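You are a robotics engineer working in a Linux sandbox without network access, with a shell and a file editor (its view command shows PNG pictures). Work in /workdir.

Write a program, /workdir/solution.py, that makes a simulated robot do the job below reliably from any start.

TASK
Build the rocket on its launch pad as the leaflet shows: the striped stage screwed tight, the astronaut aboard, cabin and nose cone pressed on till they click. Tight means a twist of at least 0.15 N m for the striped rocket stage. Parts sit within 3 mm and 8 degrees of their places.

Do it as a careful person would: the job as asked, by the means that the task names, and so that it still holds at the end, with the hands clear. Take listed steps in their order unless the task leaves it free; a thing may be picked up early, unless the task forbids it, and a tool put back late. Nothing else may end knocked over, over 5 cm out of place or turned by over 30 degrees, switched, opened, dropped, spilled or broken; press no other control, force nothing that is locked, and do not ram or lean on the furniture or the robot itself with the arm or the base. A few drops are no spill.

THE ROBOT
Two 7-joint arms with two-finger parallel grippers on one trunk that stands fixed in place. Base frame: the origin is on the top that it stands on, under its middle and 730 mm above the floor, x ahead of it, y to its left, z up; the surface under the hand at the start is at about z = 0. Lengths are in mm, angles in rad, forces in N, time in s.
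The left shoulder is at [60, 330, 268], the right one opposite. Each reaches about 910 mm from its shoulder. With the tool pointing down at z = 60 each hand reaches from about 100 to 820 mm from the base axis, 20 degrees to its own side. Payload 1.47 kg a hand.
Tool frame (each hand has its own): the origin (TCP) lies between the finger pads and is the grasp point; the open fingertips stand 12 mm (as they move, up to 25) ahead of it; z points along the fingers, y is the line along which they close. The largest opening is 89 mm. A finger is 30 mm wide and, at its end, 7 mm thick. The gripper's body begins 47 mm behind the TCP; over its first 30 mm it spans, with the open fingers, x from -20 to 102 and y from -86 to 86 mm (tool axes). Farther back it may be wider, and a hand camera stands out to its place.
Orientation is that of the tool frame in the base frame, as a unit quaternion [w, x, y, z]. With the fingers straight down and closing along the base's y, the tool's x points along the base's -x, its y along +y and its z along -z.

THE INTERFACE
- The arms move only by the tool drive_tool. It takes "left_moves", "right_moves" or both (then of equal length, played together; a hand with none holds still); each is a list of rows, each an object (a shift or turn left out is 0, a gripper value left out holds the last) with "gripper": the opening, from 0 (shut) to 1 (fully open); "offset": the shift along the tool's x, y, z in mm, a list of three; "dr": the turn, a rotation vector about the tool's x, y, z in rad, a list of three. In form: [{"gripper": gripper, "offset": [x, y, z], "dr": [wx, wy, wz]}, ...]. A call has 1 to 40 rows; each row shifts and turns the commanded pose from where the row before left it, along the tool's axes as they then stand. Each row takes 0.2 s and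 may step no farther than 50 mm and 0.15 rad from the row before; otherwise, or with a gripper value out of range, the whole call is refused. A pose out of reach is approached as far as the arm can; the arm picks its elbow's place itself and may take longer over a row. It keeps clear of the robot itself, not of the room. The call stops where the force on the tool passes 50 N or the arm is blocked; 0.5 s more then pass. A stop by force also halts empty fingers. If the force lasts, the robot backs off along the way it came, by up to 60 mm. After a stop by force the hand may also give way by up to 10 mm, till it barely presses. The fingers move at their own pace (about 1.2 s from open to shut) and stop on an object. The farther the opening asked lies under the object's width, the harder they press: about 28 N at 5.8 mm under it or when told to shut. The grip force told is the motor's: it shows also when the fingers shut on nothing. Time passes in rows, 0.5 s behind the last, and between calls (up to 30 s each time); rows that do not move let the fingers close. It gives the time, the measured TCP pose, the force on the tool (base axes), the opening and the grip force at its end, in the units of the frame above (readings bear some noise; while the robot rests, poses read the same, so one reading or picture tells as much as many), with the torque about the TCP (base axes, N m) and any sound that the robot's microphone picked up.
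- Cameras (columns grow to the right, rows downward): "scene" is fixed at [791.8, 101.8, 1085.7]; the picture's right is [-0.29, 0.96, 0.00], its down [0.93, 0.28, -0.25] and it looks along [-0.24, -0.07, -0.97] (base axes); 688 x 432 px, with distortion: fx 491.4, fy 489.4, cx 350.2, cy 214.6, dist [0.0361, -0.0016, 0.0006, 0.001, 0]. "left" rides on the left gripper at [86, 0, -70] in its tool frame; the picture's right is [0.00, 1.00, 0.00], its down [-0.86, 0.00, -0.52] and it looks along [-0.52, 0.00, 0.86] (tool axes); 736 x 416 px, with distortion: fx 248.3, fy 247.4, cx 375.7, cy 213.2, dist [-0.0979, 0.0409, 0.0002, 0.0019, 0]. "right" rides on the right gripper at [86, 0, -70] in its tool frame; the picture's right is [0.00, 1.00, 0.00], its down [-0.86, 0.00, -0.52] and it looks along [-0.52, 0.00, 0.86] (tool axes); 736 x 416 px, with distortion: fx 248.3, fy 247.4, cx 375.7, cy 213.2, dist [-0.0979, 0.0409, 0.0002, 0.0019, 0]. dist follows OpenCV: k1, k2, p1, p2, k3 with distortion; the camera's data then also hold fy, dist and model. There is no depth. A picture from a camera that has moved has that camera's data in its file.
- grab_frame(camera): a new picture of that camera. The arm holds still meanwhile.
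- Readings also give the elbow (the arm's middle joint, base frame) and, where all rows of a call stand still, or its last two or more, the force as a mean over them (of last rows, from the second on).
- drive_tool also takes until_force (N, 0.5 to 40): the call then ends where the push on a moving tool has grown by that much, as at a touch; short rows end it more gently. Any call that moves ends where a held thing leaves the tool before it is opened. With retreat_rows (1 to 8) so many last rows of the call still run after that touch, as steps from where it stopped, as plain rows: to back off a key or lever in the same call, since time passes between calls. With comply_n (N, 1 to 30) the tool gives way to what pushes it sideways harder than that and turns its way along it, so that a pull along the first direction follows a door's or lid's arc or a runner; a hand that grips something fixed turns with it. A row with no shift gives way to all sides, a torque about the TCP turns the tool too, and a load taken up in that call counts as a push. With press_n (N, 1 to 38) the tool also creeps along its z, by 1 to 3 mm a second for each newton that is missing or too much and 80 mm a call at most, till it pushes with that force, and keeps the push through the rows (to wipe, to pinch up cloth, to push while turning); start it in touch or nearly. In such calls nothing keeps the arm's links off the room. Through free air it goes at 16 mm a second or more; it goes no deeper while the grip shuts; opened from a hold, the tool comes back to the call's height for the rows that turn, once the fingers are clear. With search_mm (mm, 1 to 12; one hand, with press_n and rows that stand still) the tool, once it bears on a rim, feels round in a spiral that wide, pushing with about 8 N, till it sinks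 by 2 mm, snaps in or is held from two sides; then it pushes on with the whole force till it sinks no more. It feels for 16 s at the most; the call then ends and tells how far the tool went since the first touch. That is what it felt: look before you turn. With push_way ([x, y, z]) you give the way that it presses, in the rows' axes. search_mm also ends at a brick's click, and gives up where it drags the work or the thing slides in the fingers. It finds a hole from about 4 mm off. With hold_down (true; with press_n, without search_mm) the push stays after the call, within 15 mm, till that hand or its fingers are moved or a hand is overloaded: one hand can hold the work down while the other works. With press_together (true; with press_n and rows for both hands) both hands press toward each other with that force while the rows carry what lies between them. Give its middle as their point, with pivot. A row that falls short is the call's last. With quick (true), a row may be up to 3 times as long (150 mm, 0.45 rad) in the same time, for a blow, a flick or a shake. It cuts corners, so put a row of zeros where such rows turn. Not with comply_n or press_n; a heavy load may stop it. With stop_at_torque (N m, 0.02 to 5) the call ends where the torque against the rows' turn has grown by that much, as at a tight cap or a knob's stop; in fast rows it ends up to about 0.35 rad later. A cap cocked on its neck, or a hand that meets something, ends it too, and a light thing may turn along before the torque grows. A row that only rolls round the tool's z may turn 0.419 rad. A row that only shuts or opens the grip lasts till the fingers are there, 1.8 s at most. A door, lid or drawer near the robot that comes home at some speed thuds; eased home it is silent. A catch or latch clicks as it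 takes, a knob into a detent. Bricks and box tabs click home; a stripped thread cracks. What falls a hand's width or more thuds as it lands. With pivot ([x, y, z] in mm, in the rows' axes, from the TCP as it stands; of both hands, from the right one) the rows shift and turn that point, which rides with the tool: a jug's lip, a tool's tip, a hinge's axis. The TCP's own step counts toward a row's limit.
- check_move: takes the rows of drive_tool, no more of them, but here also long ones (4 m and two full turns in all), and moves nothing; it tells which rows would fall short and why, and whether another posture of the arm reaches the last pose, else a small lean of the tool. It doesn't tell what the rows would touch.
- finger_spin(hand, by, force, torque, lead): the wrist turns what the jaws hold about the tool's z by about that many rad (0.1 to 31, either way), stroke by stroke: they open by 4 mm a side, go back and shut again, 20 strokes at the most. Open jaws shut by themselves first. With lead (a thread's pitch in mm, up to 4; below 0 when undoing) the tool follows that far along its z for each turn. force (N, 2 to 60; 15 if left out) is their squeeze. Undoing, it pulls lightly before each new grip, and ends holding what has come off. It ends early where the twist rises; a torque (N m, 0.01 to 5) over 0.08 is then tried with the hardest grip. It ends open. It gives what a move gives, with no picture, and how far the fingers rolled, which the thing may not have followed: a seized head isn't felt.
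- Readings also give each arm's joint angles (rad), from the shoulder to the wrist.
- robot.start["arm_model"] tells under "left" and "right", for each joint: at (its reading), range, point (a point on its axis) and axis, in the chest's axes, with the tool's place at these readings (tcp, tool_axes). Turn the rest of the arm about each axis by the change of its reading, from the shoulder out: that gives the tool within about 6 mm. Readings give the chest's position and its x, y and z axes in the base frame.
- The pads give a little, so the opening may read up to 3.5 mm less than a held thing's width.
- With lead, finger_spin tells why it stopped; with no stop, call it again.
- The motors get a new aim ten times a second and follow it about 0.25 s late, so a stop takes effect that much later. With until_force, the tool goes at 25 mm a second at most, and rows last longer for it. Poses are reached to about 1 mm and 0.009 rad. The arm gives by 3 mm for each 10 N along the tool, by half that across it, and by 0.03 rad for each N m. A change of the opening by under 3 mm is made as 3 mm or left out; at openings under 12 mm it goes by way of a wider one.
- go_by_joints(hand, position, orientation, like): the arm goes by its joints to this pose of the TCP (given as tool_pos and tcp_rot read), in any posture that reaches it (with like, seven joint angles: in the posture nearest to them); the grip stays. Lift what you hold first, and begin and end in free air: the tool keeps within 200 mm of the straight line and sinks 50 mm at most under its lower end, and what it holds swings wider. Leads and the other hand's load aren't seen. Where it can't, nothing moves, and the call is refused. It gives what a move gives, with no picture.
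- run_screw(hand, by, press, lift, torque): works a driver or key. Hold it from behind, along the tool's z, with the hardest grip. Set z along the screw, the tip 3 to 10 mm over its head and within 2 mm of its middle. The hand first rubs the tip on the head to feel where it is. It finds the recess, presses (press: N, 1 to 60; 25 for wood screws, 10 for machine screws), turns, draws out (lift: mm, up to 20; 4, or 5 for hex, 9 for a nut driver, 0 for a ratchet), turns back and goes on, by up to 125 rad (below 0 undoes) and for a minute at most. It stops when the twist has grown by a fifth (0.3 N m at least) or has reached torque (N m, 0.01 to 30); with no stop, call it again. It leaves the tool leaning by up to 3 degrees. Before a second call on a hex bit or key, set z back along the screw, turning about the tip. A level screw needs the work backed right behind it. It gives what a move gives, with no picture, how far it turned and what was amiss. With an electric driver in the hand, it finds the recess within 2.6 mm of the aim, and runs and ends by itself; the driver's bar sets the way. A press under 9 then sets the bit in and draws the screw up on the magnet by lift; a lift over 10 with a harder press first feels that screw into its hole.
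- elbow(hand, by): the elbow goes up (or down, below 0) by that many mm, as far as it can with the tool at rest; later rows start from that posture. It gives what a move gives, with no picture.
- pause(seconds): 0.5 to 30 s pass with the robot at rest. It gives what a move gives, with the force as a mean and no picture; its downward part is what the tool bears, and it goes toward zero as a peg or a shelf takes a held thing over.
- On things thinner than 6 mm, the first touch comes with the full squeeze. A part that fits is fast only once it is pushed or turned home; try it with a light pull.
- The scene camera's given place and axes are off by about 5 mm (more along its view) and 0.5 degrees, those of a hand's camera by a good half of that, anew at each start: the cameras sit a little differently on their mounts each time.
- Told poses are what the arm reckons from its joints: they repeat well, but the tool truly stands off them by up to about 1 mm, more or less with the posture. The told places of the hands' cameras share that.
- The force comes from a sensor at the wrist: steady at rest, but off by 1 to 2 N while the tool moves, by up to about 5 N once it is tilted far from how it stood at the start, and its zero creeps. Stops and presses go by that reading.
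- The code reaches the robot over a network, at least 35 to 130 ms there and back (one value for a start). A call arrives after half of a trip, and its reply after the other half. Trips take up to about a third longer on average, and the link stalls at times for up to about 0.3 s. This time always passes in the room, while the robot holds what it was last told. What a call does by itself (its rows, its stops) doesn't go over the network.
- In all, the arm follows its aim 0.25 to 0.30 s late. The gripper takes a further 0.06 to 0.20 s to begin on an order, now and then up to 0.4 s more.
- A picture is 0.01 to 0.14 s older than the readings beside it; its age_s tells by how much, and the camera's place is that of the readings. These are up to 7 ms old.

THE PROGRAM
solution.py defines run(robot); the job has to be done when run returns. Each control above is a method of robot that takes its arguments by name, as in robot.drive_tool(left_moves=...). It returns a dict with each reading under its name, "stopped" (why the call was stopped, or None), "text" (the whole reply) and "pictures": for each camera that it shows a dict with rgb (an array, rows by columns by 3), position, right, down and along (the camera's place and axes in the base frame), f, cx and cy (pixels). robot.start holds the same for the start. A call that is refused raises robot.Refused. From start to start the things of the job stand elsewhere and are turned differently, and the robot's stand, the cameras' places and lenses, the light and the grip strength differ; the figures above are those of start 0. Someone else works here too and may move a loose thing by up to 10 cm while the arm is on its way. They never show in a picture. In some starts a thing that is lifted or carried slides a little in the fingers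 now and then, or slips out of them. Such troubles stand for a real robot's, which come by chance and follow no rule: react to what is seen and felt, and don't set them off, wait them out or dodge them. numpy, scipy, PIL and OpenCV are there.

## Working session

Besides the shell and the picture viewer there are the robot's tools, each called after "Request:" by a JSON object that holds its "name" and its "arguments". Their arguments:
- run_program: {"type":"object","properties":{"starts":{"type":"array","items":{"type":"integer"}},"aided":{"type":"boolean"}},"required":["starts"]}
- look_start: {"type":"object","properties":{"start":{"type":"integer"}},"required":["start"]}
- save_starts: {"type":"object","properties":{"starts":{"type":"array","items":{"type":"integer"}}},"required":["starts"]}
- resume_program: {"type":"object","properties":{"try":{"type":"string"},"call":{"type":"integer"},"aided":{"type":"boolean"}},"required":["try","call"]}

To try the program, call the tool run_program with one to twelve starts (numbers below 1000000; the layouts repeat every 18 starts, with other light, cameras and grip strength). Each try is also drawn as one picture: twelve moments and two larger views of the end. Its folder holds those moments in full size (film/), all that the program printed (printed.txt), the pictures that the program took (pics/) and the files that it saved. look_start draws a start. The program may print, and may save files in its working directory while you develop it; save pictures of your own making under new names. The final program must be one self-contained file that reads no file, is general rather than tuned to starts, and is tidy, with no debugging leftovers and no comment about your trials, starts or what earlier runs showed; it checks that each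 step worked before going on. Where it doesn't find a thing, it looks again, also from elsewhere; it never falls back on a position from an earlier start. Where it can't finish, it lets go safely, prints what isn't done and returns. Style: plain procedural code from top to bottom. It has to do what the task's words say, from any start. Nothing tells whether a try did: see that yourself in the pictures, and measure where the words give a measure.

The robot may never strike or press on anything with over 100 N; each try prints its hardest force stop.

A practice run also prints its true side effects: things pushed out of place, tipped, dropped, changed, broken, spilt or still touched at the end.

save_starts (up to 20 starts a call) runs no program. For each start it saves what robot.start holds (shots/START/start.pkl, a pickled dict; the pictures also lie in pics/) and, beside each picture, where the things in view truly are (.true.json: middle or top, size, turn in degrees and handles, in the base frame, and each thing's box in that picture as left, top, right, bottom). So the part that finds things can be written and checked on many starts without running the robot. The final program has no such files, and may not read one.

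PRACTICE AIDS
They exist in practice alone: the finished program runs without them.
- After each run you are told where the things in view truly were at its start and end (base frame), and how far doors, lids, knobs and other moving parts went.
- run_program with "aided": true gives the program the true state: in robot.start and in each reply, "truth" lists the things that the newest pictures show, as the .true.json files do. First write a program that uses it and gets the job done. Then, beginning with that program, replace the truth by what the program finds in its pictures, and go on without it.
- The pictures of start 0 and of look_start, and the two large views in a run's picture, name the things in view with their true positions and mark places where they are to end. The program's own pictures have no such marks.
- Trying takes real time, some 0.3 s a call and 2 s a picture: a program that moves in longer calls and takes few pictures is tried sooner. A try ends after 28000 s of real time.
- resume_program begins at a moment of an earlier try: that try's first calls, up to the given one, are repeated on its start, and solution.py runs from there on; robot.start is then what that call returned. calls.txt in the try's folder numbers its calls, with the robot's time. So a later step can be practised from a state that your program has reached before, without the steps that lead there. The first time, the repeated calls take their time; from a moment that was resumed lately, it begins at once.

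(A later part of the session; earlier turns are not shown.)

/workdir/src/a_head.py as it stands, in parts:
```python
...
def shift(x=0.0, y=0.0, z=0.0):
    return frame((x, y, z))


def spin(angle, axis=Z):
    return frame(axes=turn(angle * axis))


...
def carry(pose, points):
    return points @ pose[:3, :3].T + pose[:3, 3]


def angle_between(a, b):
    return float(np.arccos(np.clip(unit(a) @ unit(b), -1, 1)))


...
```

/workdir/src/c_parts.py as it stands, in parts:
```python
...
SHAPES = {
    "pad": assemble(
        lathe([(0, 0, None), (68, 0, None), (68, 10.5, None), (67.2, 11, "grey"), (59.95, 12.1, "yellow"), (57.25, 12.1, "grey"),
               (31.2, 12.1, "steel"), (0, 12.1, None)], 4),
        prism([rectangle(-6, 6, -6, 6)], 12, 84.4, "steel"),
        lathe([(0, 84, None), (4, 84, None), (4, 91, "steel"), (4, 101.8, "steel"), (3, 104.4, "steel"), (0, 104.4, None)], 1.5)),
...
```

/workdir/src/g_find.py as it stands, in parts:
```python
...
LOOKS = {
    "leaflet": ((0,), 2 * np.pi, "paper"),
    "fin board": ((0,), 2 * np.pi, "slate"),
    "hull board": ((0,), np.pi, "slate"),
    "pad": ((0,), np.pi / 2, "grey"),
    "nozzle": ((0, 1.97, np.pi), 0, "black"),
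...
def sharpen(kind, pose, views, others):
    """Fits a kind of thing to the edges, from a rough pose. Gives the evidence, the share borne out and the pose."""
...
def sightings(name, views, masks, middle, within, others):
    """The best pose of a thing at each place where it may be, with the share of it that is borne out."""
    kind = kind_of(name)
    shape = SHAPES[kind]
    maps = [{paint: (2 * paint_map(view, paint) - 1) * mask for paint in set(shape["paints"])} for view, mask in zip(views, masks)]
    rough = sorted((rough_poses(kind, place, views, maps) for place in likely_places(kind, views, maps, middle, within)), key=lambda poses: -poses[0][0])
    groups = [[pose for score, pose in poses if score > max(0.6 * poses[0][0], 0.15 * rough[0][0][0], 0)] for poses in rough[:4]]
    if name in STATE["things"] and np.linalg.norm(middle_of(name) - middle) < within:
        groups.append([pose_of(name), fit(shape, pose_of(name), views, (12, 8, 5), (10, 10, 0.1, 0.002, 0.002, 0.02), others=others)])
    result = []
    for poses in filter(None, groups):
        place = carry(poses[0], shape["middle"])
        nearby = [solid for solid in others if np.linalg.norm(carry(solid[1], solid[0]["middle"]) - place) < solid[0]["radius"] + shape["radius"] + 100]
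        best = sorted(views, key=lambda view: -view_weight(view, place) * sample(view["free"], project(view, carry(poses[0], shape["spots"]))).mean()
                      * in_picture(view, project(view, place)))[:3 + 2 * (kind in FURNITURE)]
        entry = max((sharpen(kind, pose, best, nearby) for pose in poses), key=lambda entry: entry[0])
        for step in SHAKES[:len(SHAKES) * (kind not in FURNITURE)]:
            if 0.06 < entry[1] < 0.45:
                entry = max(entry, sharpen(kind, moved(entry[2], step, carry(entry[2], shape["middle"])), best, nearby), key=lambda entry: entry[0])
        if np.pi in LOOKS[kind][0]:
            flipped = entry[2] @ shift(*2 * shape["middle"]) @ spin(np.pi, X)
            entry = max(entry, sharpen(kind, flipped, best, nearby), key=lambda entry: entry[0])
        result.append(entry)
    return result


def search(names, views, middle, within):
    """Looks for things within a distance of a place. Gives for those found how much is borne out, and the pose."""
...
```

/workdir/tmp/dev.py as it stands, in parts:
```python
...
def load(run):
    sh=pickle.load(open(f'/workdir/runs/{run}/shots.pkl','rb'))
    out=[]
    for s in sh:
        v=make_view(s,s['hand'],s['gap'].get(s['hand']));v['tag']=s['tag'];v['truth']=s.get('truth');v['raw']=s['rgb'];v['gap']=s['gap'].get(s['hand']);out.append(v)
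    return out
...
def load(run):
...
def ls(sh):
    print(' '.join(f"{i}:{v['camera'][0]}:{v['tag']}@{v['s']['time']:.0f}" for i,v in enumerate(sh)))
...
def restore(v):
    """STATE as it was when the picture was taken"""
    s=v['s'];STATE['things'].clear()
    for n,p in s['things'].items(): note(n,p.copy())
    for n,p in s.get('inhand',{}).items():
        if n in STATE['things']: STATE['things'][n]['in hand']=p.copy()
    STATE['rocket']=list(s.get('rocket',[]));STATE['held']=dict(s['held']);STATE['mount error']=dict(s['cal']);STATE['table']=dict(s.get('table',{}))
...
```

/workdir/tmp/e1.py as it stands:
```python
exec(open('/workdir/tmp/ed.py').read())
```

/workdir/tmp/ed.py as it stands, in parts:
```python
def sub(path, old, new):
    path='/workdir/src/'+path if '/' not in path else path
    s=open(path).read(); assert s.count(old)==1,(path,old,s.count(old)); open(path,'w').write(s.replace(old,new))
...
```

```bash
cd /workdir && cat src/j_build.py src/m_main.py src/z_dev.py; cat tmp/drop.py tmp/dev.py tmp/ed.py tmp/f.sh tmp/sum.sh
```

```text
# ------------------------------------------------------------------------------------ building

# For each kind of part: the part that guides it, its seat in that part's frame, and how far over the
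# seat it enters, is held from all sides, and is in.
SEATS = {
    "nozzle": ("pad", shift(z=12), 92, 62, 27),
    "tail": ("pad", shift(z=36), 68, 42, 2.5),
    "fin": ("tail", shift(13.45, 0, -17), 39, 33, 2.5),
    "ring": ("pad", shift(z=80), 24, 0, 2.5),
    "stage": ("pad", shift(z=90), 14, 0, 8.5),
    "cabin": ("stage", shift(z=50), 7, 0, 3.5),
    "astronaut": ("cabin", shift(z=12), 28, 0, 3.3),
    "nose": ("cabin", shift(z=32.7), 26, 0, 3.8),
}
NOZZLE_DROP = 25
OFFSETS = np.array(list(itertools.product(np.arange(-3, 3.1, 0.2), repeat=2)))
TIGHT = 0.21
THREAD_PITCH = 1.25
WRIST_SWING = 2.6


def seats_of(name):
    """The poses in which a part would be in its place."""
    base, seat, *_ = SEATS[kind_of(name)]
    seats = [pose_of(base) @ spin(angle) @ seat for angle in turns_of("tail" if name in FINS else name)]
    return [seat for seat in seats if name not in FINS
            or all(np.linalg.norm((seat - pose_of(other))[:3, 3]) > 8 for other in FINS if other in STATE["rocket"])]


def nearest_seat(name):
    return min(seats_of(name), key=lambda seat: np.linalg.norm((seat - pose_of(name))[:3]))


def height_over(seat, name, view):
    """How high a view shows a part over its seat; infinite if it does not show it there at all."""
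    shape, others = SHAPES[kind_of(name)], solids([name], seat[:3, 3], 150)
    poses = [seat, scan(shape, seat, [view], np.array([shift(z=height) for height in np.arange(0, 16, 0.5)]), others)]
    poses = [fit(shape, pose, [view], (2.5, 1.5), (0.5, 0.5, 1.5, 0.01, 0.01, 0.02), others=others) for pose in poses]
    shares = [edges.sum() / (len(edges) + 10) for pose in poses for edges in [edge_support(shape, pose, [view], others)]]
    print('   over seat', np.array(shares), np.array([(pose - seat)[2, 3] for pose in poses]))  # DEV
    return ((poses[1] if shares[1] > shares[0] + 0.02 else poses[0]) - seat)[2, 3] if max(shares) > 0.2 else np.inf


def sight_on_rocket(name, hand):
    """Looks where the rocket is and how high over its seat a part stands. Gives that height."""
    view = snap(hand)
    if not track_rocket([view], but=name):
        return np.inf
    height = height_over(nearest_seat(name), name, view)
    note(name, shift(z=min(height, 20)) @ nearest_seat(name))
    return height


def take_as_seated(name):
    """Counts a part to the rocket if it was seen in its place. Tells whether it was."""
    pose, seat = pose_of(name), nearest_seat(name)
    miss = (pose - seat)[:3, 3]
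    show('seat check', pose, seat)  # DEV
    seated = np.linalg.norm(miss[:2]) < 2.5 and -2.5 < miss[2] < {"stage": 8.5, "cabin": 3.5, "nose": 3.8}.get(name, 2.2) and angle_between(pose[:3, 2], Z) < 0.12
    if seated:
        note(name, shift(z=miss[2] * (name == "stage")) @ seat)
        STATE["rocket"].append(name)
    return seated


def bring(hand, name):
    """Carries the held part over its seat and measures both there. Gives the tool's pose at the seat."""
    thing = STATE["things"][name]
    base, _, entry, *_ = SEATS[thing["kind"]]
    for _ in range(4):
        k = visit(hand, [shift(z=entry + 14) @ seat @ inverse(thing["in hand"]) for seat in seats_of(name)], 3)
        if k is None:
            raise Trouble(f"the {hand} hand can't bring the {name} to the rocket")
        view, before = look_in_hand(hand), pose_of("pad")
        if not track_rocket([view]):
            find_rocket()
            continue
        show('pad moved', pose_of("pad"), before); b4 = pose_of(base)  # DEV
        guide = fit(SHAPES[base], pose_of(base), [view], (2.5, 1.5), (1, 1, 0.1, 0.001, 0.001, 0.01), others=solids([base], middle_of(base), 150))
        show('guide ' + base, guide, b4)  # DEV
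        goal = guide @ inverse(pose_of(base)) @ seats_of(name)[k] @ inverse(thing["in hand"])
        if np.linalg.norm((shift(z=entry + 14) @ goal - STATE["aim"][hand])[:3, 3]) < 6:
            return goal
    raise Trouble(f"the {name} did not come to rest over its place")


def likeliest_offset(misses, doubt):
    """Where to try next, beside the goal: near it, but away from the offsets that missed."""
    chance = (1 + (OFFSETS ** 2).sum(1) / doubt ** 2) ** -2
    for miss in misses:
        chance *= 1 - 0.85 * np.exp(-((OFFSETS - miss) ** 2).sum(1) / 0.3)
    return OFFSETS[chance.argmax()]


def lower(hand, height, pace, force):
    """Moves the tool down to a height, or till it touches with a force. Tells whether it touched."""
    return bool(drive(hand, shift(z=height - STATE["aim"][hand][2, 3]) @ STATE["aim"][hand], pace, until_force=force)["stopped"])


def insert(hand, name, goal, doubt):
    """Lowers the held part to its seat. Where it lands on a rim, it lifts it and tries beside that
    point. Tells whether the part is in."""
    _, _, entry, guided, inside = SEATS[kind_of(name)]
    end = goal[2, 3] + (NOZZLE_DROP if name == "nozzle" else -2)
    drive(hand, shift(z=entry + 5) @ goal, 6)
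    tare(hand)
    lowest, misses, force = np.inf, [], 4
    while len(misses) < 5 * doubt:
        if not lower(hand, max(end, STATE["aim"][hand][2, 3] - 8), 1.3, force):
            lower(hand, end, 2.2, 4)
        *aside, left = (told_pose(hand) - goal)[:3, 3]
        print('   left', round(left, 1), np.array(aside), felt(hand))  # DEV
        if left < inside:
            return True
        if left < lowest - 1.5:
            lowest, misses, force = left, [], 8
        elif left < guided:
            break
        else:
            misses.append(aside)
            twist = (0, 0.04, -0.04, 0, 0.08, -0.08)[len(misses) % 6] * (name == "tail")
            drive(hand, shift(*likeliest_offset(misses, doubt), left + 3) @ goal @ spin(twist), 6)
            force = 4
    drive(hand, shift(z=goal[2, 3] + entry + 14 - STATE["aim"][hand][2, 3]) @ STATE["aim"][hand], 3)
    return False


def fetch(name, attempt):
    """Takes a part in the grasp that it is put on with, after standing it up where that is needed.
    Gives the hand, or None if the part is in its place already."""
    seats = [shift(z=NOZZLE_DROP * (name == "nozzle")) @ seat for seat in seats_of(name)]
    for _ in range(5):
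        (hand, views), cost = locate(name, attempt), np.inf
        if take_as_seated(name):
            return None
        if pose_of(name)[2, 2] > 0.4:
            hand, cost, plan = choose_hand(hand, lambda hand: plan_mounting(hand, name, seats), 7)
        if np.isfinite(cost) and (name in FINS or cost < 25 or cost < plan_turning(hand, name)[0] + 12):
            pick_up(hand, name, views, *plan)
            return hand
        if name not in FINS:
            rearrange(nearest_hands(middle_of(name))[0], name, views)
            continue
        hand, cost, plan = choose_hand(hand, lambda hand: plan_edge_grasp(hand, name), 20)
        if np.isfinite(cost):
            pick_up(hand, name, views, *plan)
            return hand_over(hand, name)
        drag_clear(name)
    raise Trouble(f"the {name} did not come to stand")


def put_on(name, attempt):
    """Fetches a part and puts it on the rocket."""
    hand = fetch(name, attempt)
    if hand is None:
        return
    STATE["clicks"] = 0
    if not any(insert(hand, name, bring(hand, name), doubt) for doubt in (1.0, 1.3, 1.8, 3.0)):
        raise Trouble(f"the {name} does not go in")
    if felt(hand)[2] > 1.5:
        bear_down(hand, 0, 1)
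    back_off(hand)
    if sight_on_rocket(name, hand) > 10 or not take_as_seated(name):
        raise Trouble(f"the {name} is not seen in its place")


def come_over(name, attempt, tool, gap):
    """Takes a hand to where it will grip or press a part of the rocket, given as the tool's pose
    on that part. Gives the hand and that pose, as a last look has it."""
    hand = nearest_hands(middle_of(name))[attempt % 3 == 2]
    park(other_hand(hand))
    for _ in range(3):
        tools = [spin(angle) @ tool for angle in turns_of(name)]
        k = visit(hand, [shift(z=APPROACH) @ pose_of(name) @ choice for choice in tools], 5)
        if k is None:
            break
        if track_rocket([snap(hand)]):
            set_gap(hand, gap)
            return hand, pose_of(name) @ tools[k]
        find_rocket()
    raise Trouble(f"the {hand} hand can't get at the {name}")


def wrist_roll(hand):
    """How far the wrist has rolled about the tool's z."""
    model = STATE["arms"][hand]
    return joint_angles(hand)[6] * np.sign(np.dot(model["axis"][6], model["tool_axes"][2]))


def screw_on(hand, angle, **options):
    """Turns the tool to the right, following the thread. Tells whether it was stopped."""
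    return bool(drive(hand, STATE["aim"][hand] @ spin(angle) @ shift(z=THREAD_PITCH * angle / (2 * np.pi)), twist=0.1, **options)["stopped"])


def run_down(hand):
    """Turns the gripped stage till it resists or the wrist's swing is used up. Tells whether it resists."""
    for angle in [(WRIST_SWING - wrist_roll(hand)) / 4] * 4:
        bear_down(hand, 14, 2)
        stopped = angle > 0 and screw_on(hand, angle, stop_at_torque=0.09)
        print('   roll', round(wrist_roll(hand), 2), stopped, felt(hand), told_pose(hand)[:3, 3])  # DEV
        if stopped:
            return True
    return False


def tighten(hand):
    """Turns the gripped stage in small steps while it resists. Gives the torque that it came to."""
    bear_down(hand, 20)
    torques = [0.0] * 4
    while len(torques) < 30 and wrist_roll(hand) < WRIST_SWING + 0.3:
        screw_on(hand, 0.025)
        torques.append(felt(hand)[5])
        print('   tighten', round(wrist_roll(hand), 2), felt(hand), told_pose(hand)[:3, 3])  # DEV
        if np.median(torques[-5:]) >= TIGHT or len(torques) > 12 and np.median(torques[-7:]) < 0.06:
            break
    return np.median(torques[-5:])


def screw_tight(name, attempt):
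    """Turns the stage down the stud, stroke by stroke, till it resists with the torque TIGHT."""
    hand, goal = come_over(name, attempt, grasp_pose(name, 0), 64)
    drive(hand, goal, 10, until_force=6)
    twist = 0.0
    for _ in range(8):
        for _ in range(2):
            drive(hand, STATE["aim"][hand] @ spin(max(-WRIST_SWING - wrist_roll(hand), -3)), twist=0.4)
        if sight_on_rocket(name, hand) > 10:
            raise Trouble("the stage is not seen on its stud")
        STATE["aim"][hand] = tool = told_pose(hand)
        show('stage from tool', pose_of(name), STATE["aim"][hand])  # DEV
        drive(hand, frame((pose_of(name) @ grasp_pose(name, 0))[:3, 3], swing(tool[:3, 2], -Z) @ tool[:3, :3]), 3)
        tare(hand)
        if abs(set_gap(hand, 0) - GRIPS[name][0]) > 3:
            raise Trouble("the fingers missed the stage")
        if twist > 0.1 or run_down(hand):
            twist = tighten(hand)
        bear_down(hand, 0, 1)
        set_gap(hand, 64)
        if twist >= TIGHT:
            break
    drive(hand, shift(z=APPROACH) @ STATE["aim"][hand], 15)
    if sight_on_rocket(name, hand) > 2.5 or twist < TIGHT:
        raise Trouble("the stage is not tight on its seat")
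    note(name, nearest_seat(name))


def press_home(name, attempt):
    """Presses on the cabin's floor or the nose's tip with shut fingertips till it clicks."""
    if STATE["clicks"]:
        return
    top, aside = {"cabin": (16.7, 0), "nose": (69.4, 3.5)}[name]
    hand, goal = come_over(name, attempt, pointing_down(top * Z, 0) @ shift(0, aside, -finger_reach(0)), 0)
    drive(hand, shift(z=28 if name == "cabin" else 10) @ goal, 10)
    tare(hand)
    drive(hand, shift(z=-5) @ goal, 2.2, until_force=4)
    if abs((told_pose(hand) - goal)[2, 3] - 1) > 3.5:
        raise Trouble(f"the fingers did not land on the {name}")
    for force in (9, 15, 21, 27, 33, 38, 42):
        if not STATE["clicks"]:
            bear_down(hand, force, 2)
            print('   press', force, (told_pose(hand) - goal)[:3, 3], felt(hand))  # DEV
    bear_down(hand, 0, 1)
    drive(hand, shift(z=APPROACH) @ STATE["aim"][hand], 10)
    if not STATE["clicks"]:
        raise Trouble(f"the {name} did not click")


def make_room(name, attempt):
    """Moves loose parts that lie on or against the launch pad to a board."""
    for part in itertools.chain(*LOOK_ALIKES):
        if part in STATE["things"] and np.linalg.norm((middle_of(part) - middle_of(name))[:2]) < 62 + SHAPES[part]["radius"]:
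            hand, views = locate(part, attempt)
            rearrange(hand, part, views)


# ------------------------------------------------------------------------------------- the job

STEPS = [(make_room, "pad"), (put_on, "nozzle"), (put_on, "tail"), *[(put_on, fin) for fin in FINS], (put_on, "ring"),
         (put_on, "stage"), (screw_tight, "stage"), (put_on, "cabin"), (press_home, "cabin"), (put_on, "astronaut"),
         (put_on, "nose"), (press_home, "nose")]


def free_hands():
    """Brings both hands clear and empty after a step that failed."""
    for hand in HANDS:
        if STATE["held"][hand]:
            try:
                drive(hand, shift(z=50) @ STATE["aim"][hand], 10)
                set_down(hand)
            except Trouble as trouble:
                print(trouble)
        if STATE["held"][hand]:
            drive(hand, shift(z=-STATE["aim"][hand][2, 3]) @ STATE["aim"][hand], 5, until_force=3)
        if STATE["aim"][hand][2, 3] < 280:
            back_off(hand)


def do_step(step, name):
    """Tries a step till it works, five times at the most. Tells whether it did."""
    for attempt in range(5):
        try:
            step(name, attempt)
            return True
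        except Trouble as trouble:
            print(f"{step.__name__} {name}: {trouble}")
            free_hands()
    return False


def run(robot):
    begin(robot)
    homes = {hand: shift(z=max(0, 350 - pose[2, 3])) @ pose for hand, pose in STATE["aim"].items()}
    done = 0
    try:
        survey()
        while done < len(STEPS) and do_step(*STEPS[done]):
            done += 1
        for hand in HANDS:
            visit(hand, [homes[hand]])
    except Trouble as trouble:
        print(trouble)
    print("Not done:", ", ".join(f"{step.__name__} {name}" for step, name in STEPS[done:]) or "nothing")

# ---- development wrapper (not part of the final program)
import pickle, time as _time, traceback, os, sys
np.set_printoptions(precision=2, suppress=True, linewidth=200)
_SHOTS = []
_snap = snap
def snap(camera, tag=''):
    r = STATE["robot"].grab_frame(camera=camera); pic = r["pictures"][camera]
    f = sys._getframe(1); tag = f.f_code.co_name
    while tag in ('look_round', 'sight_on_rocket', 'look_closely'): f = f.f_back; tag = f.f_code.co_name
    _SHOTS.append(dict(pic, tag=tag + ':' + _STEP[0], hand=camera, gap={h: finger_gap(h) for h in HANDS}, truth=r.get('truth'),
                       things={n: t['pose'].copy() for n, t in STATE['things'].items()}, held=dict(STATE['held']), time=STATE['now']['time_s'],
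                       inhand={n: t['in hand'].copy() for n, t in STATE['things'].items() if 'in hand' in t}, rocket=list(STATE['rocket']), table=dict(STATE['table']),
< truncated lines 338-355 >
...4 else '   truth in hand', n, d.round(1), 'dtilt', round(dt, 1))
_act = act
def act(control, **a):
    try: return _act(control, **a)
    finally:
        r = STATE['now']
        h = a.get('hand') or ('left' if 'left_moves' in a else 'right')
        extra = [l for l in r['text'].split('\n') if not l.startswith(('time_s', 'left_', 'right_', 'chest', 'left joints', 'right joints', 'hardest', 'stops so'))]
        extra = [l for l in extra if 'as much as was asked' not in l and 'torque grew by the amount' not in l]
        if extra or VERBOSE:
            print('   .', r['time_s'], control, h, {k: v for k, v in a.items() if 'moves' not in k and k not in ('hand', 'position', 'orientation', 'like')} or '', r[h + '_tool_pos'], 'F', r[h + '_wrist_force'], 'gap', r[h + '_finger_gap'], ' | '.join(extra)[:330])
VERBOSE = False
_STEP = ['']
_WORDS = dict(pad='launch pad', nozzle='nozzle', tail='tail', ring='locking', fin='rocket fin', astronaut='astro', stage='stage', cabin='cabin', nose='nose', leaflet='leaflet')
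def _vs_truth(name, pose):
    m = carry(pose, SHAPES[kind_of(name)]['middle'])
    T = [t for t in STATE.get('truth') or [] if _WORDS.get(kind_of(name), name) in t['name']]
    s = f"at {m.round(1)} tilt {np.degrees(np.arccos(np.clip(pose[2, 2], -1, 1))):.0f}"
    if not T: return s
    t = min(T, key=lambda t: np.linalg.norm(m - t['centre']))
    return s + f" | truth off {(m - t['centre']).round(1)} tilt {t['tilt']} dyaw {np.degrees(wrap(heading(pose[:3, 0]) - np.radians(t['yaw']), LOOKS[kind_of(name)][1] or 1e-9)):.1f}"
_search = search
def search(names, views, middle, within):
    r = _search(names, views, middle, within)
    for n in names: print('   search', n, len(views), within, f'{r[n][0]:.2f} {_vs_truth(n, r[n][1])}' if n in r else 'none')
    return r
_do_step = do_step
def do_step(step, name):
    k = STEPS.index((step, name))
    if k < STATE.get('resume at', 0): return True
    STATE['resume at'] = k
    if not STATE.pop('just resumed', False): checkpoint(f'{k} {step.__name__} {name}')
    _STEP[0] = name
    if k >= STOP_AT: raise Trouble('dev stop')
    return _do_step(step, name)
STOP_AT = 99
LIMIT = 3000
def checkpoint(tag):
    os.makedirs('/workdir/ckpt', exist_ok=True)
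    act('pause', seconds=0.5)
    keep = {k: v for k, v in STATE.items() if k not in ('robot', 'now', 'truth')}
    keep['things'] = {n: {k: v for k, v in t.items() if k not in ('shape', 'views')} for n, t in STATE['things'].items()}
    pickle.dump(keep, open('/workdir/ckpt/%s.pkl' % _key(STATE['now']), 'wb'))
    print('==', tag, 'time', STATE['now']['time_s'], 'call', _CALLS[0], 'real', round(_time.time() - _T0[0]), 'shots', len(_SHOTS), flush=True)
def _key(r):
    return '%.1f_%.0f_%.0f' % (r['time_s'], r['left_tool_pos'][0], r['right_tool_pos'][0])
_survey = survey
def survey():
    robot = STATE['robot']
    if robot.start['time_s'] < 1:
        _survey(); print('   leaflet', _vs_truth('leaflet', pose_of('leaflet'))); print('   pad', _vs_truth('pad', pose_of('pad')), {k: np.r_[v[:3, 3], turn_vector(v[:3, :3]) * 1000].round(1).tolist() for k, v in STATE['mount error'].items()}); return
    import glob
    files = glob.glob('/workdir/ckpt/*.pkl')
    parts = lambda f: [float(x) for x in os.path.basename(f)[:-4].split('_')]
    off = lambda f: abs(parts(f)[0] - robot.start['time_s']) + abs(parts(f)[1] - robot.start['left_tool_pos'][0]) + abs(parts(f)[2] - robot.start['right_tool_pos'][0])
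    print('resumed', min(files, key=off), off(min(files, key=off)))
    STATE.update(pickle.load(open(min(files, key=off), 'rb')), robot=robot, now=robot.start)
    STATE['just resumed'] = True
    for n, t in STATE['things'].items(): t['shape'] = SHAPES[t['kind']]
_CALLS = [0]; _T0 = [0]
class _Counting:
    def __init__(self, robot): self.robot, self.start = robot, robot.start
    def __getattr__(self, name):
        f = getattr(self.robot, name)
        if name == 'Refused': return f
        def call(**a):
            _CALLS[0] += 1
            if _time.time() - _T0[0] > LIMIT: raise RuntimeError('dev time limit')
            return f(**a)
        return call
def show(tag, pose, ref=None):
    p = pose if ref is None else inverse(ref) @ pose
    print('  ', tag, p[:3, 3], 'deg', np.degrees(turn_vector(p[:3, :3])))
_run = run
def run(robot):
    t0 = _T0[0] = _time.time(); c0 = _time.process_time()
    log = open('log.txt', 'w', buffering=1); out = sys.stdout; sys.stdout = log
    try: _run(_Counting(robot))
    except Exception: traceback.print_exc(file=log)
    finally:
        pickle.dump(_SHOTS, open('shots.pkl', 'wb'))
        print('real', round(_time.time() - t0), 'cpu', round(_time.process_time() - c0), 'pictures', len(_SHOTS), 'sim', STATE['now']['time_s'])
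        sys.stdout = out; log.close()
        print(''.join(l for l in open('log.txt') if not l.startswith(('  ', '=='))))
# dev: lets parts slip on purpose
_START = int(os.getcwd().split('start')[-1])
DROPS = {30: {'fin 1': ['carry'], 'fin 2': ['over'], 'fin 3': ['pad']},
         36: {'nozzle': ['carry'], 'fin 2': ['lift'], 'cabin': ['carry']},
         38: {'tail': ['carry'], 'fin 1': ['over'], 'astronaut': ['lift']},
         39: {'nozzle': ['over'], 'ring': ['carry'], 'nose': ['carry']},
         40: {'tail': ['lift'], 'fin 4': ['carry'], 'stage': ['carry']},
         41: {'fin 3': ['lift'], 'ring': ['over'], 'astronaut': ['carry']}}.get(_START, {})
_bring = bring
def bring(hand, name):
    if DROPS.get(name):
        how = DROPS[name].pop(0); aim = STATE['aim'][hand]
        if how == 'carry':
            drive(hand, shift(z=60) @ aim); drive(hand, shift(*(0.5 * (middle_of('pad') - aim[:3, 3]) * [1, 1, 0] + 60 * Z)) @ aim)
        elif how == 'pad':
            drive(hand, shift(z=110) @ aim); drive(hand, shift(*(unit((middle_of('pad') - aim[:3, 3]) * [1, 1, 0]) * -45 + (middle_of('pad') - aim[:3, 3]) * [1, 1, 0] + 110 * Z)) @ aim)
        elif how == 'over':
            _bring(hand, name); drive(hand, shift(4, 4, 5) @ STATE['aim'][hand])
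        print('DROP', name, how, middle_of(name))
        STATE['robot'].drive_tool(**{hand + '_moves': [{'gripper': min(1, (finger_gap(hand) + 30) / 89)}]})
        set_gap(hand, 0)
    return _bring(hand, name)
_NOEDGE = [False]
_edge = plan_edge_grasp
def plan_edge_grasp(hand, name):
    return (np.inf,) if _NOEDGE[0] else _edge(hand, name)
_drag = drag_clear
def drag_clear(name):
    _NOEDGE[0] = False; print('DRAG', name, middle_of(name)); _drag(name); print('   dragged to', middle_of(name))
STOP_AT = 6 if _START == 30 else 99
import pickle,time,sys
import glob
for f in sorted(glob.glob('/workdir/src/[a-m]_*.py')): exec(compile(open(f).read(),f,'exec'))
np.set_printoptions(precision=2,suppress=True,linewidth=170)
def load(run):
    sh=pickle.load(open(f'/workdir/runs/{run}/shots.pkl','rb'))
    out=[]
    for s in sh:
        v=make_view(s,s['hand'],s['gap'].get(s['hand']));v['tag']=s['tag'];v['truth']=s.get('truth');v['raw']=s['rgb'];v['gap']=s['gap'].get(s['hand']);out.append(v)
    return out
def truth(v,name):
    return [t for t in v['truth'] if name in t['name']]
def draw(v,things,size=330,half=None,others=(),at=None,label=''):
    shape,pose=things[0]
    c=project(v,carry(pose,shape['middle']) if at is None else np.array(at,float))
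    if half is None: half=np.abs(project(v,carry(pose,shape['corners']))-c).max()*1.25
    k=size/(2*half)
    M=np.array([[k,0,size/2-k*c[0]],[0,k,size/2-k*c[1]]])
    im=cv2.warpAffine(np.ascontiguousarray(v['raw'][...,::-1]),M,(size,size),flags=cv2.INTER_CUBIC)
    for shape,pose in things:
        P,T=seen_outline(v,shape,pose,others)
        if len(P)==0: continue
        g,d,cl=match_edges(v,P,T,2)
        for p,dd,cc in zip(project(v,P)@M[:,:2].T+M[:,2],d,cl):
            cv2.circle(im,(int(p[0]*16),int(p[1]*16)),14,(0,255,0) if abs(dd)<.8 and cc>.3 else (255,0,255),-1,cv2.LINE_AA,4)
    cv2.putText(im,label,(2,12),0,.42,(0,255,255),1)
    return im
def sheet(ims,cols=4,out='/workdir/tmp/a.png'):
    ims=list(ims)
    while len(ims)%cols: ims.append(np.zeros_like(ims[0]))
    cv2.imwrite(out,np.vstack([np.hstack(ims[i:i+cols]) for i in range(0,len(ims),cols)]))
def dimfit(build,par,groups,fixed=(),cams=False,reaches=(5,4,3,2,2,1.5,1.5),slack=(20,20,20,.5,.5,.5),others=(),psl=2.,vsl=.3):
    """groups: list of [pose, views]; par dict"""
    names=[k for k in par if k not in fixed];p0=dict(par)
    for reach in reaches:
        shape=build(**par);pert=[build(**dict(par,**{k:par[k]+.03})) for k in names]
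        nv=sum(len(g[1]) for g in groups)
        n=len(names)+6*len(groups)+12+3*nv;Js=[];rs=[];iv=0;rr=[]
        for gi,(pose,views) in enumerate(groups):
            mid=carry(pose,shape['middle'])
            for v in views:
                P,T=seen_outline(v,shape,pose,others);iv+=1
                if len(P)<5: continue
                g,d,cl=match_edges(v,P,T,reach);w=cl/(1+(d/(.4*reach))**2)/.6;rr.append(d[cl>.3])
                J=np.zeros((len(P),n));eye=carry(inverse(pose),camera_pose(v)[:3,3]);L=carry(inverse(pose),P)
                for k,sp in enumerate(pert):
                    Q,TQ=outline(sp,eye);D=((L[:,None]-Q[None])**2).sum(-1);j=D.argmin(1)
                    dd=Q[j]-L;dd-=TQ[j]*(dd*TQ[j]).sum(1,keepdims=True);dd[np.linalg.norm(dd,axis=1)>.1]=0
                    J[:,k]=((dd@pose[:3,:3].T)*g).sum(1)/.03
                o=len(names)+6*gi;J[:,o:o+6]=np.c_[g,np.cross(P-mid,g)]
                Cp=camera_pose(v);o=len(names)+6*len(groups)+6*(v['camera']=='right')
                J[:,o:o+6]=-np.c_[g@Cp[:3,:3],np.cross(P-Cp[:3,3],g)@Cp[:3,:3]]
                o=n-3*nv+3*(iv-1);J[:,o:o+3]=g
                Js.append(J*w[:,None]);rs.append(d*w)
        sl=np.r_[[psl]*len(names),list(slack)*len(groups),([5,5,5,.01,.01,.01] if cams else [1e-6]*6)*2,[vsl]*(3*nv)]
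        Js.append(np.diag(1/sl));rs.append(np.zeros(n))
        x=np.linalg.lstsq(np.vstack(Js),np.concatenate(rs),rcond=None)[0]
        for k,nm in enumerate(names): par[nm]+=x[k]
        for gi,g in enumerate(groups):
            o=len(names)+6*gi;g[0]=moved(g[0],x[o:o+6],carry(g[0],shape['middle']))
        for i,h in enumerate(HANDS):
            o=len(names)+6*len(groups)+6*i;STATE['mount error'][h]=STATE['mount error'][h]@frame(x[o:o+3],turn(x[o+3:o+6]))
    print({k:round(float(v),2) for k,v in par.items()},'mad px',round(float(np.median(np.abs(np.concatenate(rr)))),3),'view shifts rms',x[n-3*nv:].reshape(-1,3).std(0))
    for pose,_ in groups: print('  pose',pose[:3,3],'axis',pose[:3,2].round(3),'yaw',round(np.degrees(heading(pose[:3,0])),1))
    if cams:
        for h in HANDS: print(h,STATE['mount error'][h][:3,3],turn_vector(STATE['mount error'][h][:3,:3])*1000)
    return build(**par)
def plane(v,o,u,w,ur,vr,ppm=5,st=10):
    a=np.arange(ur[0],ur[1],1/ppm);b=np.arange(vr[1],vr[0],-1/ppm)
    m=project(v,np.array(o,float)+a[None,:,None]*np.array(u)+b[:,None,None]*np.array(w)).astype(np.float32)
    im=cv2.remap(np.ascontiguousarray(v['raw'][...,::-1]),m[...,0],m[...,1],cv2.INTER_CUBIC)
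    for a in range(int(np.ceil(ur[0]/st))*st,ur[1],st):
        x=int((a-ur[0])*ppm);cv2.putText(im,str(a),(x+1,10),0,.35,(0,255,255),1);im[::8,x]=(0,255,255)
    for b in range(int(np.ceil(vr[0]/st))*st,vr[1],st):
        y=min(int((vr[1]-b)*ppm),len(im)-1);cv2.putText(im,str(b),(1,y-1),0,.35,(0,255,255),1);im[y,::8]=(0,255,255)
    return im
def sideview(v,o,ax=Z,z0=-10):
    d=np.array(o)-camera_pose(v)[:3,3];u=unit(np.cross(d,ax))
    return plane(v,o,u,ax,(-38,38),(z0,z0+76))
def topview(v,o,yaw=0):
    return plane(v,o,level(np.radians(yaw)),level(np.radians(yaw+90)),(-38,38),(-38,38))

def load(run):
    sh=pickle.load(open(glob.glob(f'/workdir/runs/{run}*/shots.pkl')[0],'rb'))
    out=[]
    for s in sh:
        if 'arms' in s:
            STATE.update(arms=s['arms'],chest=s['chest'],now={**{h+'_joint angles':s['joints'][h] for h in HANDS},**{h+'_finger_gap':s['gap'][h] for h in HANDS},**{h+'_tool_pos':s['aim'][h][:3,3] for h in HANDS}})
        v=make_view(s,s['hand']);v.update(tag=s['tag'],truth=s.get('truth'),raw=s['rgb'],gap=s['gap'].get(s['hand']),s=s);out.append(v)
    if 'cal' in sh[-1]: STATE['mount error']=sh[-1]['cal']
    return out
def ls(sh):
    print(' '.join(f"{i}:{v['camera'][0]}:{v['tag']}@{v['s']['time']:.0f}" for i,v in enumerate(sh)))
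def crop(v,at,half=70,size=420,label=''):
    c=project(v,np.array(at,float));k=size/(2*half)
    im=cv2.warpAffine(np.ascontiguousarray(v['raw'][...,::-1]),np.array([[k,0,size/2-k*c[0]],[0,k,size/2-k*c[1]]]),(size,size),flags=cv2.INTER_CUBIC)
    cv2.putText(im,label,(2,12),0,.42,(0,255,255),1);return im
def rel(sh,i,j,h):
    v=dict(sh[j]);T=v['tool'] if v['camera']==h else v['s']['aim'][h]
    D=sh[i]['tool']@inverse(T);v['told']=D@v['told'];v['blockers']=[(a,D@b,c) for a,b,c in v['blockers']];return v

def restore(v):
    """STATE as it was when the picture was taken"""
    s=v['s'];STATE['things'].clear()
    for n,p in s['things'].items(): note(n,p.copy())
    for n,p in s.get('inhand',{}).items():
        if n in STATE['things']: STATE['things'][n]['in hand']=p.copy()
    STATE['rocket']=list(s.get('rocket',[]));STATE['held']=dict(s['held']);STATE['mount error']=dict(s['cal']);STATE['table']=dict(s.get('table',{}))
WORDS=dict(pad='launch pad', nozzle='nozzle', tail='tail', ring='locking', fin='rocket fin', astronaut='astro', stage='stage', cabin='cabin', nose='nose', leaflet='leaflet')
def tru(v,name,m=None):
    T=[t for t in v['truth'] or [] if WORDS.get(kind_of(name),name) in t['name']]
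    if m is None: m=middle_of(name)
    return min(T,key=lambda t:np.linalg.norm(m-t['centre'])) if T else None
def pose_state(v):
    restore(v);s=v['s'];STATE['aim']=dict(s['aim']);STATE.update(arms=s['arms'],chest=s['chest'])
    STATE['now']={**{k+'_joint angles':s['joints'][k] for k in HANDS},**{k+'_finger_gap':s['gap'][k] for k in HANDS},**{k+'_tool_pos':s['aim'][k][:3,3] for k in HANDS}}
def sub(path, old, new):
    path='/workdir/src/'+path if '/' not in path else path
    s=open(path).read(); assert s.count(old)==1,(path,old,s.count(old)); open(path,'w').write(s.replace(old,new))
def between_marks(path, a, b, new):
    path='/workdir/src/'+path
    s=open(path).read(); i=s.index(a); j=s.index(b,i) if b else len(s); open(path,'w').write(s[:i]+new+s[j:])
f () 
{ 
    grep -v 'in hand evidence\|pixels\|   track\|pad moved\|guide' runs/$1/log.txt | sed -n "/== $2 /,/== $3 /p" | cut -c1-230;
    echo
}
#!/bin/bash
# short digest of a run's logs
for f in /workdir/runs/$1*/log.txt; do echo "#### $f"; grep -v '^   \(track\|truth in\|in hand\|pixels\|pad moved\|guide\|roll\|stage from\|search\|seat check\|over seat\|gripped\|mounting\|press\|left\|tighten\|last look\)' $f | sed 's/^== \([0-9]*\) .* time \([0-9]*\).* call \([0-9]*\).*/[\1 t\2 c\3]/' | tr '\n' '~' | sed 's/\]~\[/][/g' | tr '~' '\n' | cut -c1-${2:-230}; done
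```

```bash
cd /workdir && cat tmp/t51.py tmp/t60.py; cat tmp/t61.py tmp/t62.py | head -60; sed -n 8,32p src/z_dev.py | cut -c1-260
```

```text
# regression of close searches over all logged runs
exec(open('/workdir/tmp/dev.py').read())
for run in sys.argv[1:]:
    sh=load(run);out=[];t0=time.time()
    for i,v in enumerate(sh[:-2]):
        if v['tag'].startswith('locate') and sh[i+1]['tag']==v['tag'] and sh[i+2]['tag'].startswith('pick_up'):
            name=v['tag'].split(':')[1]
            if name=='pad': continue
            restore(v)
            if name not in STATE['things']: continue
            kin = [other for group in (*LOOK_ALIKES, (name,) * (name in FINS)) if name in group for other in group if other not in STATE["rocket"]]
            f=search(kin,sh[i:i+2],middle_of(name),130)
            if name not in f: out.append(f'{name}:NONE');continue
            s,P=f[name];note(name,P);measure(name,sh[i:i+2]);t=tru(sh[i+1],name) or tru(v,name);m=middle_of(name)
            e=np.linalg.norm(m-t['centre']);dt=np.degrees(angle_between(pose_of(name)[:3,2],Z))-t['tilt']
            bad=(e>2.5 and name!='nose') or abs(dt)>4
            out.append(f"{name[:3]}:{s:.2f}"+(f"[!{i} e{e:.1f} t{dt:.0f}]" if bad else ''))
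    print(run,' '.join(out),round(time.time()-t0),flush=True)
exec(open('/workdir/tmp/dev.py').read())
sh=load(sys.argv[1]);ls(sh)
ims=[cv2.resize(np.ascontiguousarray(sh[int(i)]['raw'][...,::-1]),(736,416)) for i in sys.argv[2:]]
if ims: sheet(ims,2)
exec(open('/workdir/tmp/dev.py').read())
sh=load('027_start30')
v=sh[12];pose_state(v)
name='fin 1';hand='right'
print(STATE['held'],told_pose if 0 else STATE['aim']['left'].round(2),joint_angles('left'),joint_angles('right'))
STATE['things'][name]['width']=45
seats=seats_of(name)
for az in (0,np.pi):
    g=shift(z=13)@grasp_pose('fin',az)
    for gap in (20,12):
        j,c=postures(hand,[pose_of(name)@g],gap,spare=[name],least=-100)
        print(az,gap,c,j,clearances(hand,j,gap,spare=[name]).round(0))
        way=straight_way(hand,j[0],pose_of(name)@g@shift(z=-45))
        print('  way',None if way is None else clearances(hand,way,gap,spare=[name]).min(0).round(0))
        if way is not None: print('  travel',plan_travel(hand,pose_of(name)@g@shift(z=-45),way[-1]) is not None)
    print(postures(hand,[s@g for s in seats],4,spare=[name],least=.3)[1])
exec(open('/workdir/tmp/dev.py').read())
sh=load('029_start36')
v=sh[134];pose_state(v)
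hand='left';name='nose'
print(v['tag'],v['gap'],STATE['aim'][hand].round(2),joint_angles(hand),np.degrees(angle_between(STATE['aim'][hand][:3,2],-Z)))
names=['table','arm']+[n for n in STATE['things'] if n!=name]
way=straight_way(hand,joint_angles(hand),STATE['aim'][hand]@shift(z=45))
c=clearances(hand,way,v['gap'],spare=[name])
for n,col in zip(names,c.T):
    if col.min()<40: print(n,col)
B=hand_balls(v['gap'])
for d in (20,30,45):
    T=STATE['aim'][hand]@shift(z=d)
    r=-depth(SHAPES['fin board'],carry(inverse(pose_of('fin board')),carry(T,B[:,:3])))-B[:,3]
    k=np.argsort(r)[:4];print(d,np.c_[B[k],r[k]])
    top=carry(inverse(T)@pose_of('fin board'),np.array([[-95,-90,34],[-25,-90,34],[-25,110,34],[-95,110,34]]));print(top)
print(pose_of('fin board')[:3,3],[t for t in v['truth'] if 'board' in t['name']])
sheet([draw(sh[k],[(SHAPES['fin board'],pose_of('fin board'))],700,330) for k in (132,133)],2)
    r = STATE["robot"].grab_frame(camera=camera); pic = r["pictures"][camera]
    f = sys._getframe(1); tag = f.f_code.co_name
    while tag in ('look_round', 'sight_on_rocket', 'look_closely'): f = f.f_back; tag = f.f_code.co_name
    _SHOTS.append(dict(pic, tag=tag + ':' + _STEP[0], hand=camera, gap={h: finger_gap(h) for h in HANDS}, truth=r.get('truth'),
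                       things={n: t['pose'].copy() for n, t in STATE['things'].items()}, held=dict(STATE['held']), time=STATE['now']['time_s'],
                       inhand={n: t['in hand'].copy() for n, t in STATE['things'].items() if 'in hand' in t}, rocket=list(STATE['rocket']), table=dict(STATE['table']),
                       cal={k: v.copy() for k, v in STATE['mount error'].items()}, aim={h: told_pose(h) for h in HANDS}, joints={h: joint_angles(h) for h in HANDS}, arms=STATE['arms'], chest=STATE['chest']))
    if r.get('truth'): STATE['truth'] = r['truth']; _watch(r['truth'], camera)
    return make_view(pic, camera)
_LAST = {}
def _watch(truth, camera):
    for t in truth:
        if 'centre' not in t: continue
        c = np.array(t['centre'], float); key = t['name']
        if 'fin' in key and 'board' not in key or [u['name'] for u in truth].count(key) > 1 or 'plug' in key: continue
        if key in _LAST and np.linalg.norm(c - _LAST[key]) > 4 and _WORDS.get(kind_of(_STEP[0]), '?') not in key: print('TRUTH moved', key, _LAST[key], c, 'at', STATE['now']['time_s'], 'step', _STEP[0])
        _LAST[key] = c
    n = STATE['held'].get(camera)
    if n:
        T = [t for t in truth if _WORDS[kind_of(n)] in t['name']]
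        if T:
            p = told_pose(camera) @ STATE['things'][n]['in hand']; m = carry(p, SHAPES[kind_of(n)]['middle'])
            t = min(T, key=lambda t: np.linalg.norm(m - t['centre'])); d = told_pose(camera)[:3, :3].T @ (t['centre'] - m); dt = t['tilt'] - np.degrees(np.arccos(np.clip(p[2, 2], -1, 1)))
            print('TRUTH slid' if np.linalg.norm(d) > 4 or abs(dt) > 4 else '   truth in hand', n, d.round(1), 'dtilt', round(dt, 1))
_act = act
```

```bash
cd /workdir && source tmp/f.sh; f 029_start36 '10' '11' | head -80
```

```text
== 10 put_on cabin time 652.3 call 414 real 1067 shots 88
   search cabin 2 130 0.53 at [592.3 122.1  21.3] tilt 1 | truth off [0.3 0.1 1.3] tilt 0 dyaw -0.0
   seat check [ 140.16  100.96 -139.58] deg [ 0.01 -0.15 -5.4 ]
   planned left 0.08376099296039345
   last look, share 0.48 [-0.05  0.2  -0.04] deg [ 0.   -0.01  0.  ]
   gripped cabin 47.3 27.3
   truth in hand cabin [0.5 0.4 1.1] dtilt -0.1
   in hand [-0.43  0.01  0.08] deg [0.05 0.27 0.12]
DROP cabin carry [523.87  69.32 116.4 ]
put_on cabin: the cabin slipped out of the left hand
   search astronaut 3 100 0.50 at [450.6 169.3  24.4] tilt 1 | truth off [-0.4 -0.7  1.4] tilt 0 dyaw -0.0
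   search cabin 3 260 0.36 at [614.  150.4  36.1] tilt 14 | truth off [ 1.  -0.6 16.1] tilt 180 dyaw 0.0
   search cabin 2 130 0.28 at [616.3 149.9  43.5] tilt 21 | truth off [ 3.3 -1.1 23.5] tilt 180 dyaw 0.0
   seat check [ 184.22  -97.33 -115.72] deg [19.36 -7.96 -3.22]
   planned left 10.808501228158539
   planned right inf
   planned left 8.533288201218493
   last look, share 0.21 [-0.11  0.04  0.21] deg [0.01 0.1  0.  ]
   gripped cabin 48.1 27.4
TRUTH slid cabin [ 5.4  0.7 23.7] dtilt 158.9
   in hand [ 0.14  0.3  -3.26] deg [ 0.28  8.15 -2.11]
   . 722.2 drive_tool left  [458.0, 15.7, 202.8] F [-0.1, 0.5, -0.4] gap 48.1 stopped in row 1 (left hand): the force on the tool passed its limit at 50 N (the readings are from after the stop); the commanded pose is now the measu
not reached left [457.  16. 195.] [ 0.67  0.26  0.    1.79 -0.    1.24 -0.07]
not reached left [457.  16. 195.] [ 0.69  0.25  0.    1.8  -0.06  1.22 -0.42]
not reached left [457.  16. 195.] [0.65 0.25 0.   1.8  0.05 1.23 0.28]
not reached left [457.  16. 195.] [ 0.71  0.23  0.    1.84 -0.1   1.18 -0.77]
not reached left [457.  16. 195.] [ 0.72  0.2   0.    1.89 -0.14  1.12 -1.13]
put_on cabin: the left hand can't bring the cabin to the rocket
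TRUTH slid cabin [-1.2 -0.4 28.5] dtilt 180.0
   in hand [-1.14 -0.14  7.03] deg [ 0.04 -6.96 -0.07]
TRUTH slid cabin [ 0.9 -0.3 21.3] dtilt 173.0
   in hand [-0.02 -0.02  0.  ] deg [-0.01 -0.01  0.04]
   set down lean 0.0 tool 1.0 [610.86 389.5   57.27]
   search cabin 2 130 0.49 at [608.9 389.6  33.8] tilt 175 | truth off [-1.1  0.6  1.8] tilt 180 dyaw -0.0
   seat check [297.35 274.42 -87.04] deg [ -70.69 -160.09   -0.66]
   planned left 34.05215008669013
   planned right inf
   planned left 33.381078178286955
   last look, share 0.33 [0.1  0.08 0.5 ] deg [0.53 0.7  0.  ]
   gripped cabin 47.6 27.2
TRUTH slid cabin [0.7 0.1 1.6] dtilt 6.0
   in hand [-0.77  0.   -0.06] deg [ 0.    0.03 -0.01]
TRUTH slid cabin [ 1.4 -0.5  2.6] dtilt 6.1
   in hand [ 0.18  0.01 -0.05] deg [ 0.    0.04 -0.06]
   set down lean 90.0 tool 36.0 [611.54 382.56  60.84]
   search cabin 2 130 0.38 at [608.5 383.5  38.1] tilt 90 | truth off [0.5 0.5 2.1] tilt 90 dyaw 0.0
   seat check [ 150.63 -388.76 -102.57] deg [-66.13 -60.99  -0.92]
   planned left 10.287132044940888
   last look, share 0.11 [0.03 0.01 0.02] deg [-0.08  0.04 -0.  ]
put_on cabin: the cabin is no longer where it was
   search cabin 2 130 0.39 at [608.4 383.4  37.7] tilt 90 | truth off [0.4 0.4 1.7] tilt 90 dyaw 0.0
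   seat check [ 150.68 -388.56 -103.07] deg [-66.94 -59.97   0.46]
   planned left 10.323983493231793
   last look, share 0.17 [-0.04  0.03  0.07] deg [-0.03  0.01 -0.  ]
   gripped cabin 47.6 26.8
   truth in hand cabin [-0.9 -0.   1.4] dtilt 0.3
   in hand [-0.55 -0.    0.07] deg [ 0.   -0.14  0.07]
   truth in hand cabin [-1.  -1.1  2.5] dtilt 0.6
   in hand [-0.04 -0.01  0.08] deg [-0.  -0.1 -0.1]
   set down lean 16.0 tool 41.0 [612.09 381.23  63.23]
   search cabin 2 130 0.56 at [611.9 387.6  34. ] tilt 0 | truth off [-0.1  0.6  2. ] tilt 0 dyaw 0.0
   seat check [ 137.49 -379.28 -126.76] deg [-0.1   0.09  9.77]
   planned left 4.033127906975343
   last look, share 0.53 [-0.04  0.15 -0.23] deg [ 0.    0.02 -0.  ]
   gripped cabin 46.8 27.7
   truth in hand cabin [-0.   0.4  1.5] dtilt 0.0
   in hand [-0.1  -0.02  0.17] deg [-0.03  0.25 -0.04]
TRUTH moved toy rocket leaflet [174.   6. 133.] [181.   5. 133.] at 934.6 step cabin
   truth in hand cabin [-0.7  0.   1.9] dtilt 0.0
   in hand [-0.1  -0.01  0.13] deg [ 0.01  0.17 -0.1 ]
   left 1.5 [ 0.21 -0.2 ] [-0.4   0.    0.9   0.   -0.04  0.  ]
   over seat [0.59 0.59] [0.74 0.76]
   seat check [-0.    0.    0.74] deg [-0.  0.  0.]
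== 11 press_home cabin time 944.7 call 578 real 1438 shots 120
```

```bash
cd /workdir && cat > tmp/e2.py <<'EOF'
exec(open('/workdir/tmp/ed.py').read())
sub('g_find.py','''        if np.pi in LOOKS[kind][0]:
            flipped = entry[2] @ shift(*2 * shape["middle"]) @ spin(np.pi, X)
            entry = max(entry, sharpen(kind, flipped, best, nearby), key=lambda entry: entry[0])
        result.append(entry)
''','''        heights = shape["spots"][shape["paints"] == LOOKS[kind][2], 2]
        pivots = {round(shape["middle"][2]), round(heights.mean())} if np.pi in LOOKS[kind][0] else ()
        flips = [sharpen(kind, entry[2] @ shift(z=2 * pivot) @ spin(np.pi, X), best, nearby) for pivot in pivots]
        result.append(max([entry, *flips], key=lambda entry: entry[0]))
''')
EOF
python3 tmp/e2.py; cat > tmp/t64.py <<'EOF'
exec(open('/workdir/tmp/dev.py').read())
sh=load('029_start36');ls(sh[88:125])
for k in ('cabin','tail','stage','nozzle'):
    s=SHAPES[k];print(k,s['middle'],s['spots'][s['paints']==LOOKS[k][2],2].mean())
for idx,w in (((92,93,94),260),((95,96),130)):
    v=sh[idx[0]];restore(v);vs=[sh[i] for i in idx]
    mid=np.array([612,150,20.]) if w==130 else np.array([524,69,0.])
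    f=search(['cabin'],vs,mid,w);s,P=f['cabin'];print(idx,s,carry(P,SHAPES['cabin']['middle']),np.degrees(angle_between(P[:3,2],Z)))
EOF
python3 tmp/t64.py
```

```text
0:l:locate:cabin@662 1:l:locate:cabin@664 2:l:pick_up:cabin@670 3:l:look_in_hand:cabin@676 4:l:look_about:cabin@690 5:l:look_about:cabin@692 6:s:look_about:cabin@692 7:l:locate:cabin@697 8:l:locate:cabin@700 9:l:pick_up:cabin@711 10:l:look_in_hand:cabin@717 11:l:look_in_hand:cabin@743 12:l:look_in_hand:cabin@747 13:l:locate:cabin@760 14:l:locate:cabin@764 15:l:pick_up:cabin@808 16:l:look_in_hand:cabin@814 17:l:look_in_hand:cabin@824 18:l:locate:cabin@839 19:l:locate:cabin@843 20:l:pick_up:cabin@860 21:l:locate:cabin@867 22:l:locate:cabin@871 23:l:pick_up:cabin@887 24:l:look_in_hand:cabin@893 25:l:look_in_hand:cabin@899 26:l:locate:cabin@909 27:l:locate:cabin@912 28:l:pick_up:cabin@921 29:l:look_in_hand:cabin@928 30:l:look_in_hand:cabin@935 31:l:put_on:cabin@943 32:l:come_over:cabin@950 33:l:locate:astronaut@975 34:l:locate:astronaut@978 35:l:pick_up:astronaut@986 36:l:look_in_hand:astronaut@992
cabin [-0.09  0.   20.  ] 8.236036036036037
tail [-0.1  0.  22. ] 20.942985265855217
stage [-0.09  0.   28.5 ] 28.97446808510638
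nozzle [-0.08  0.   12.  ] 10.070588235294117
(92, 93, 94) 0.5366673634780659 [612.49 153.22  19.01] 172.5247777303963
(95, 96) 0.34672708161807186 [607.94 149.67  22.5 ] 154.34414447159614
```

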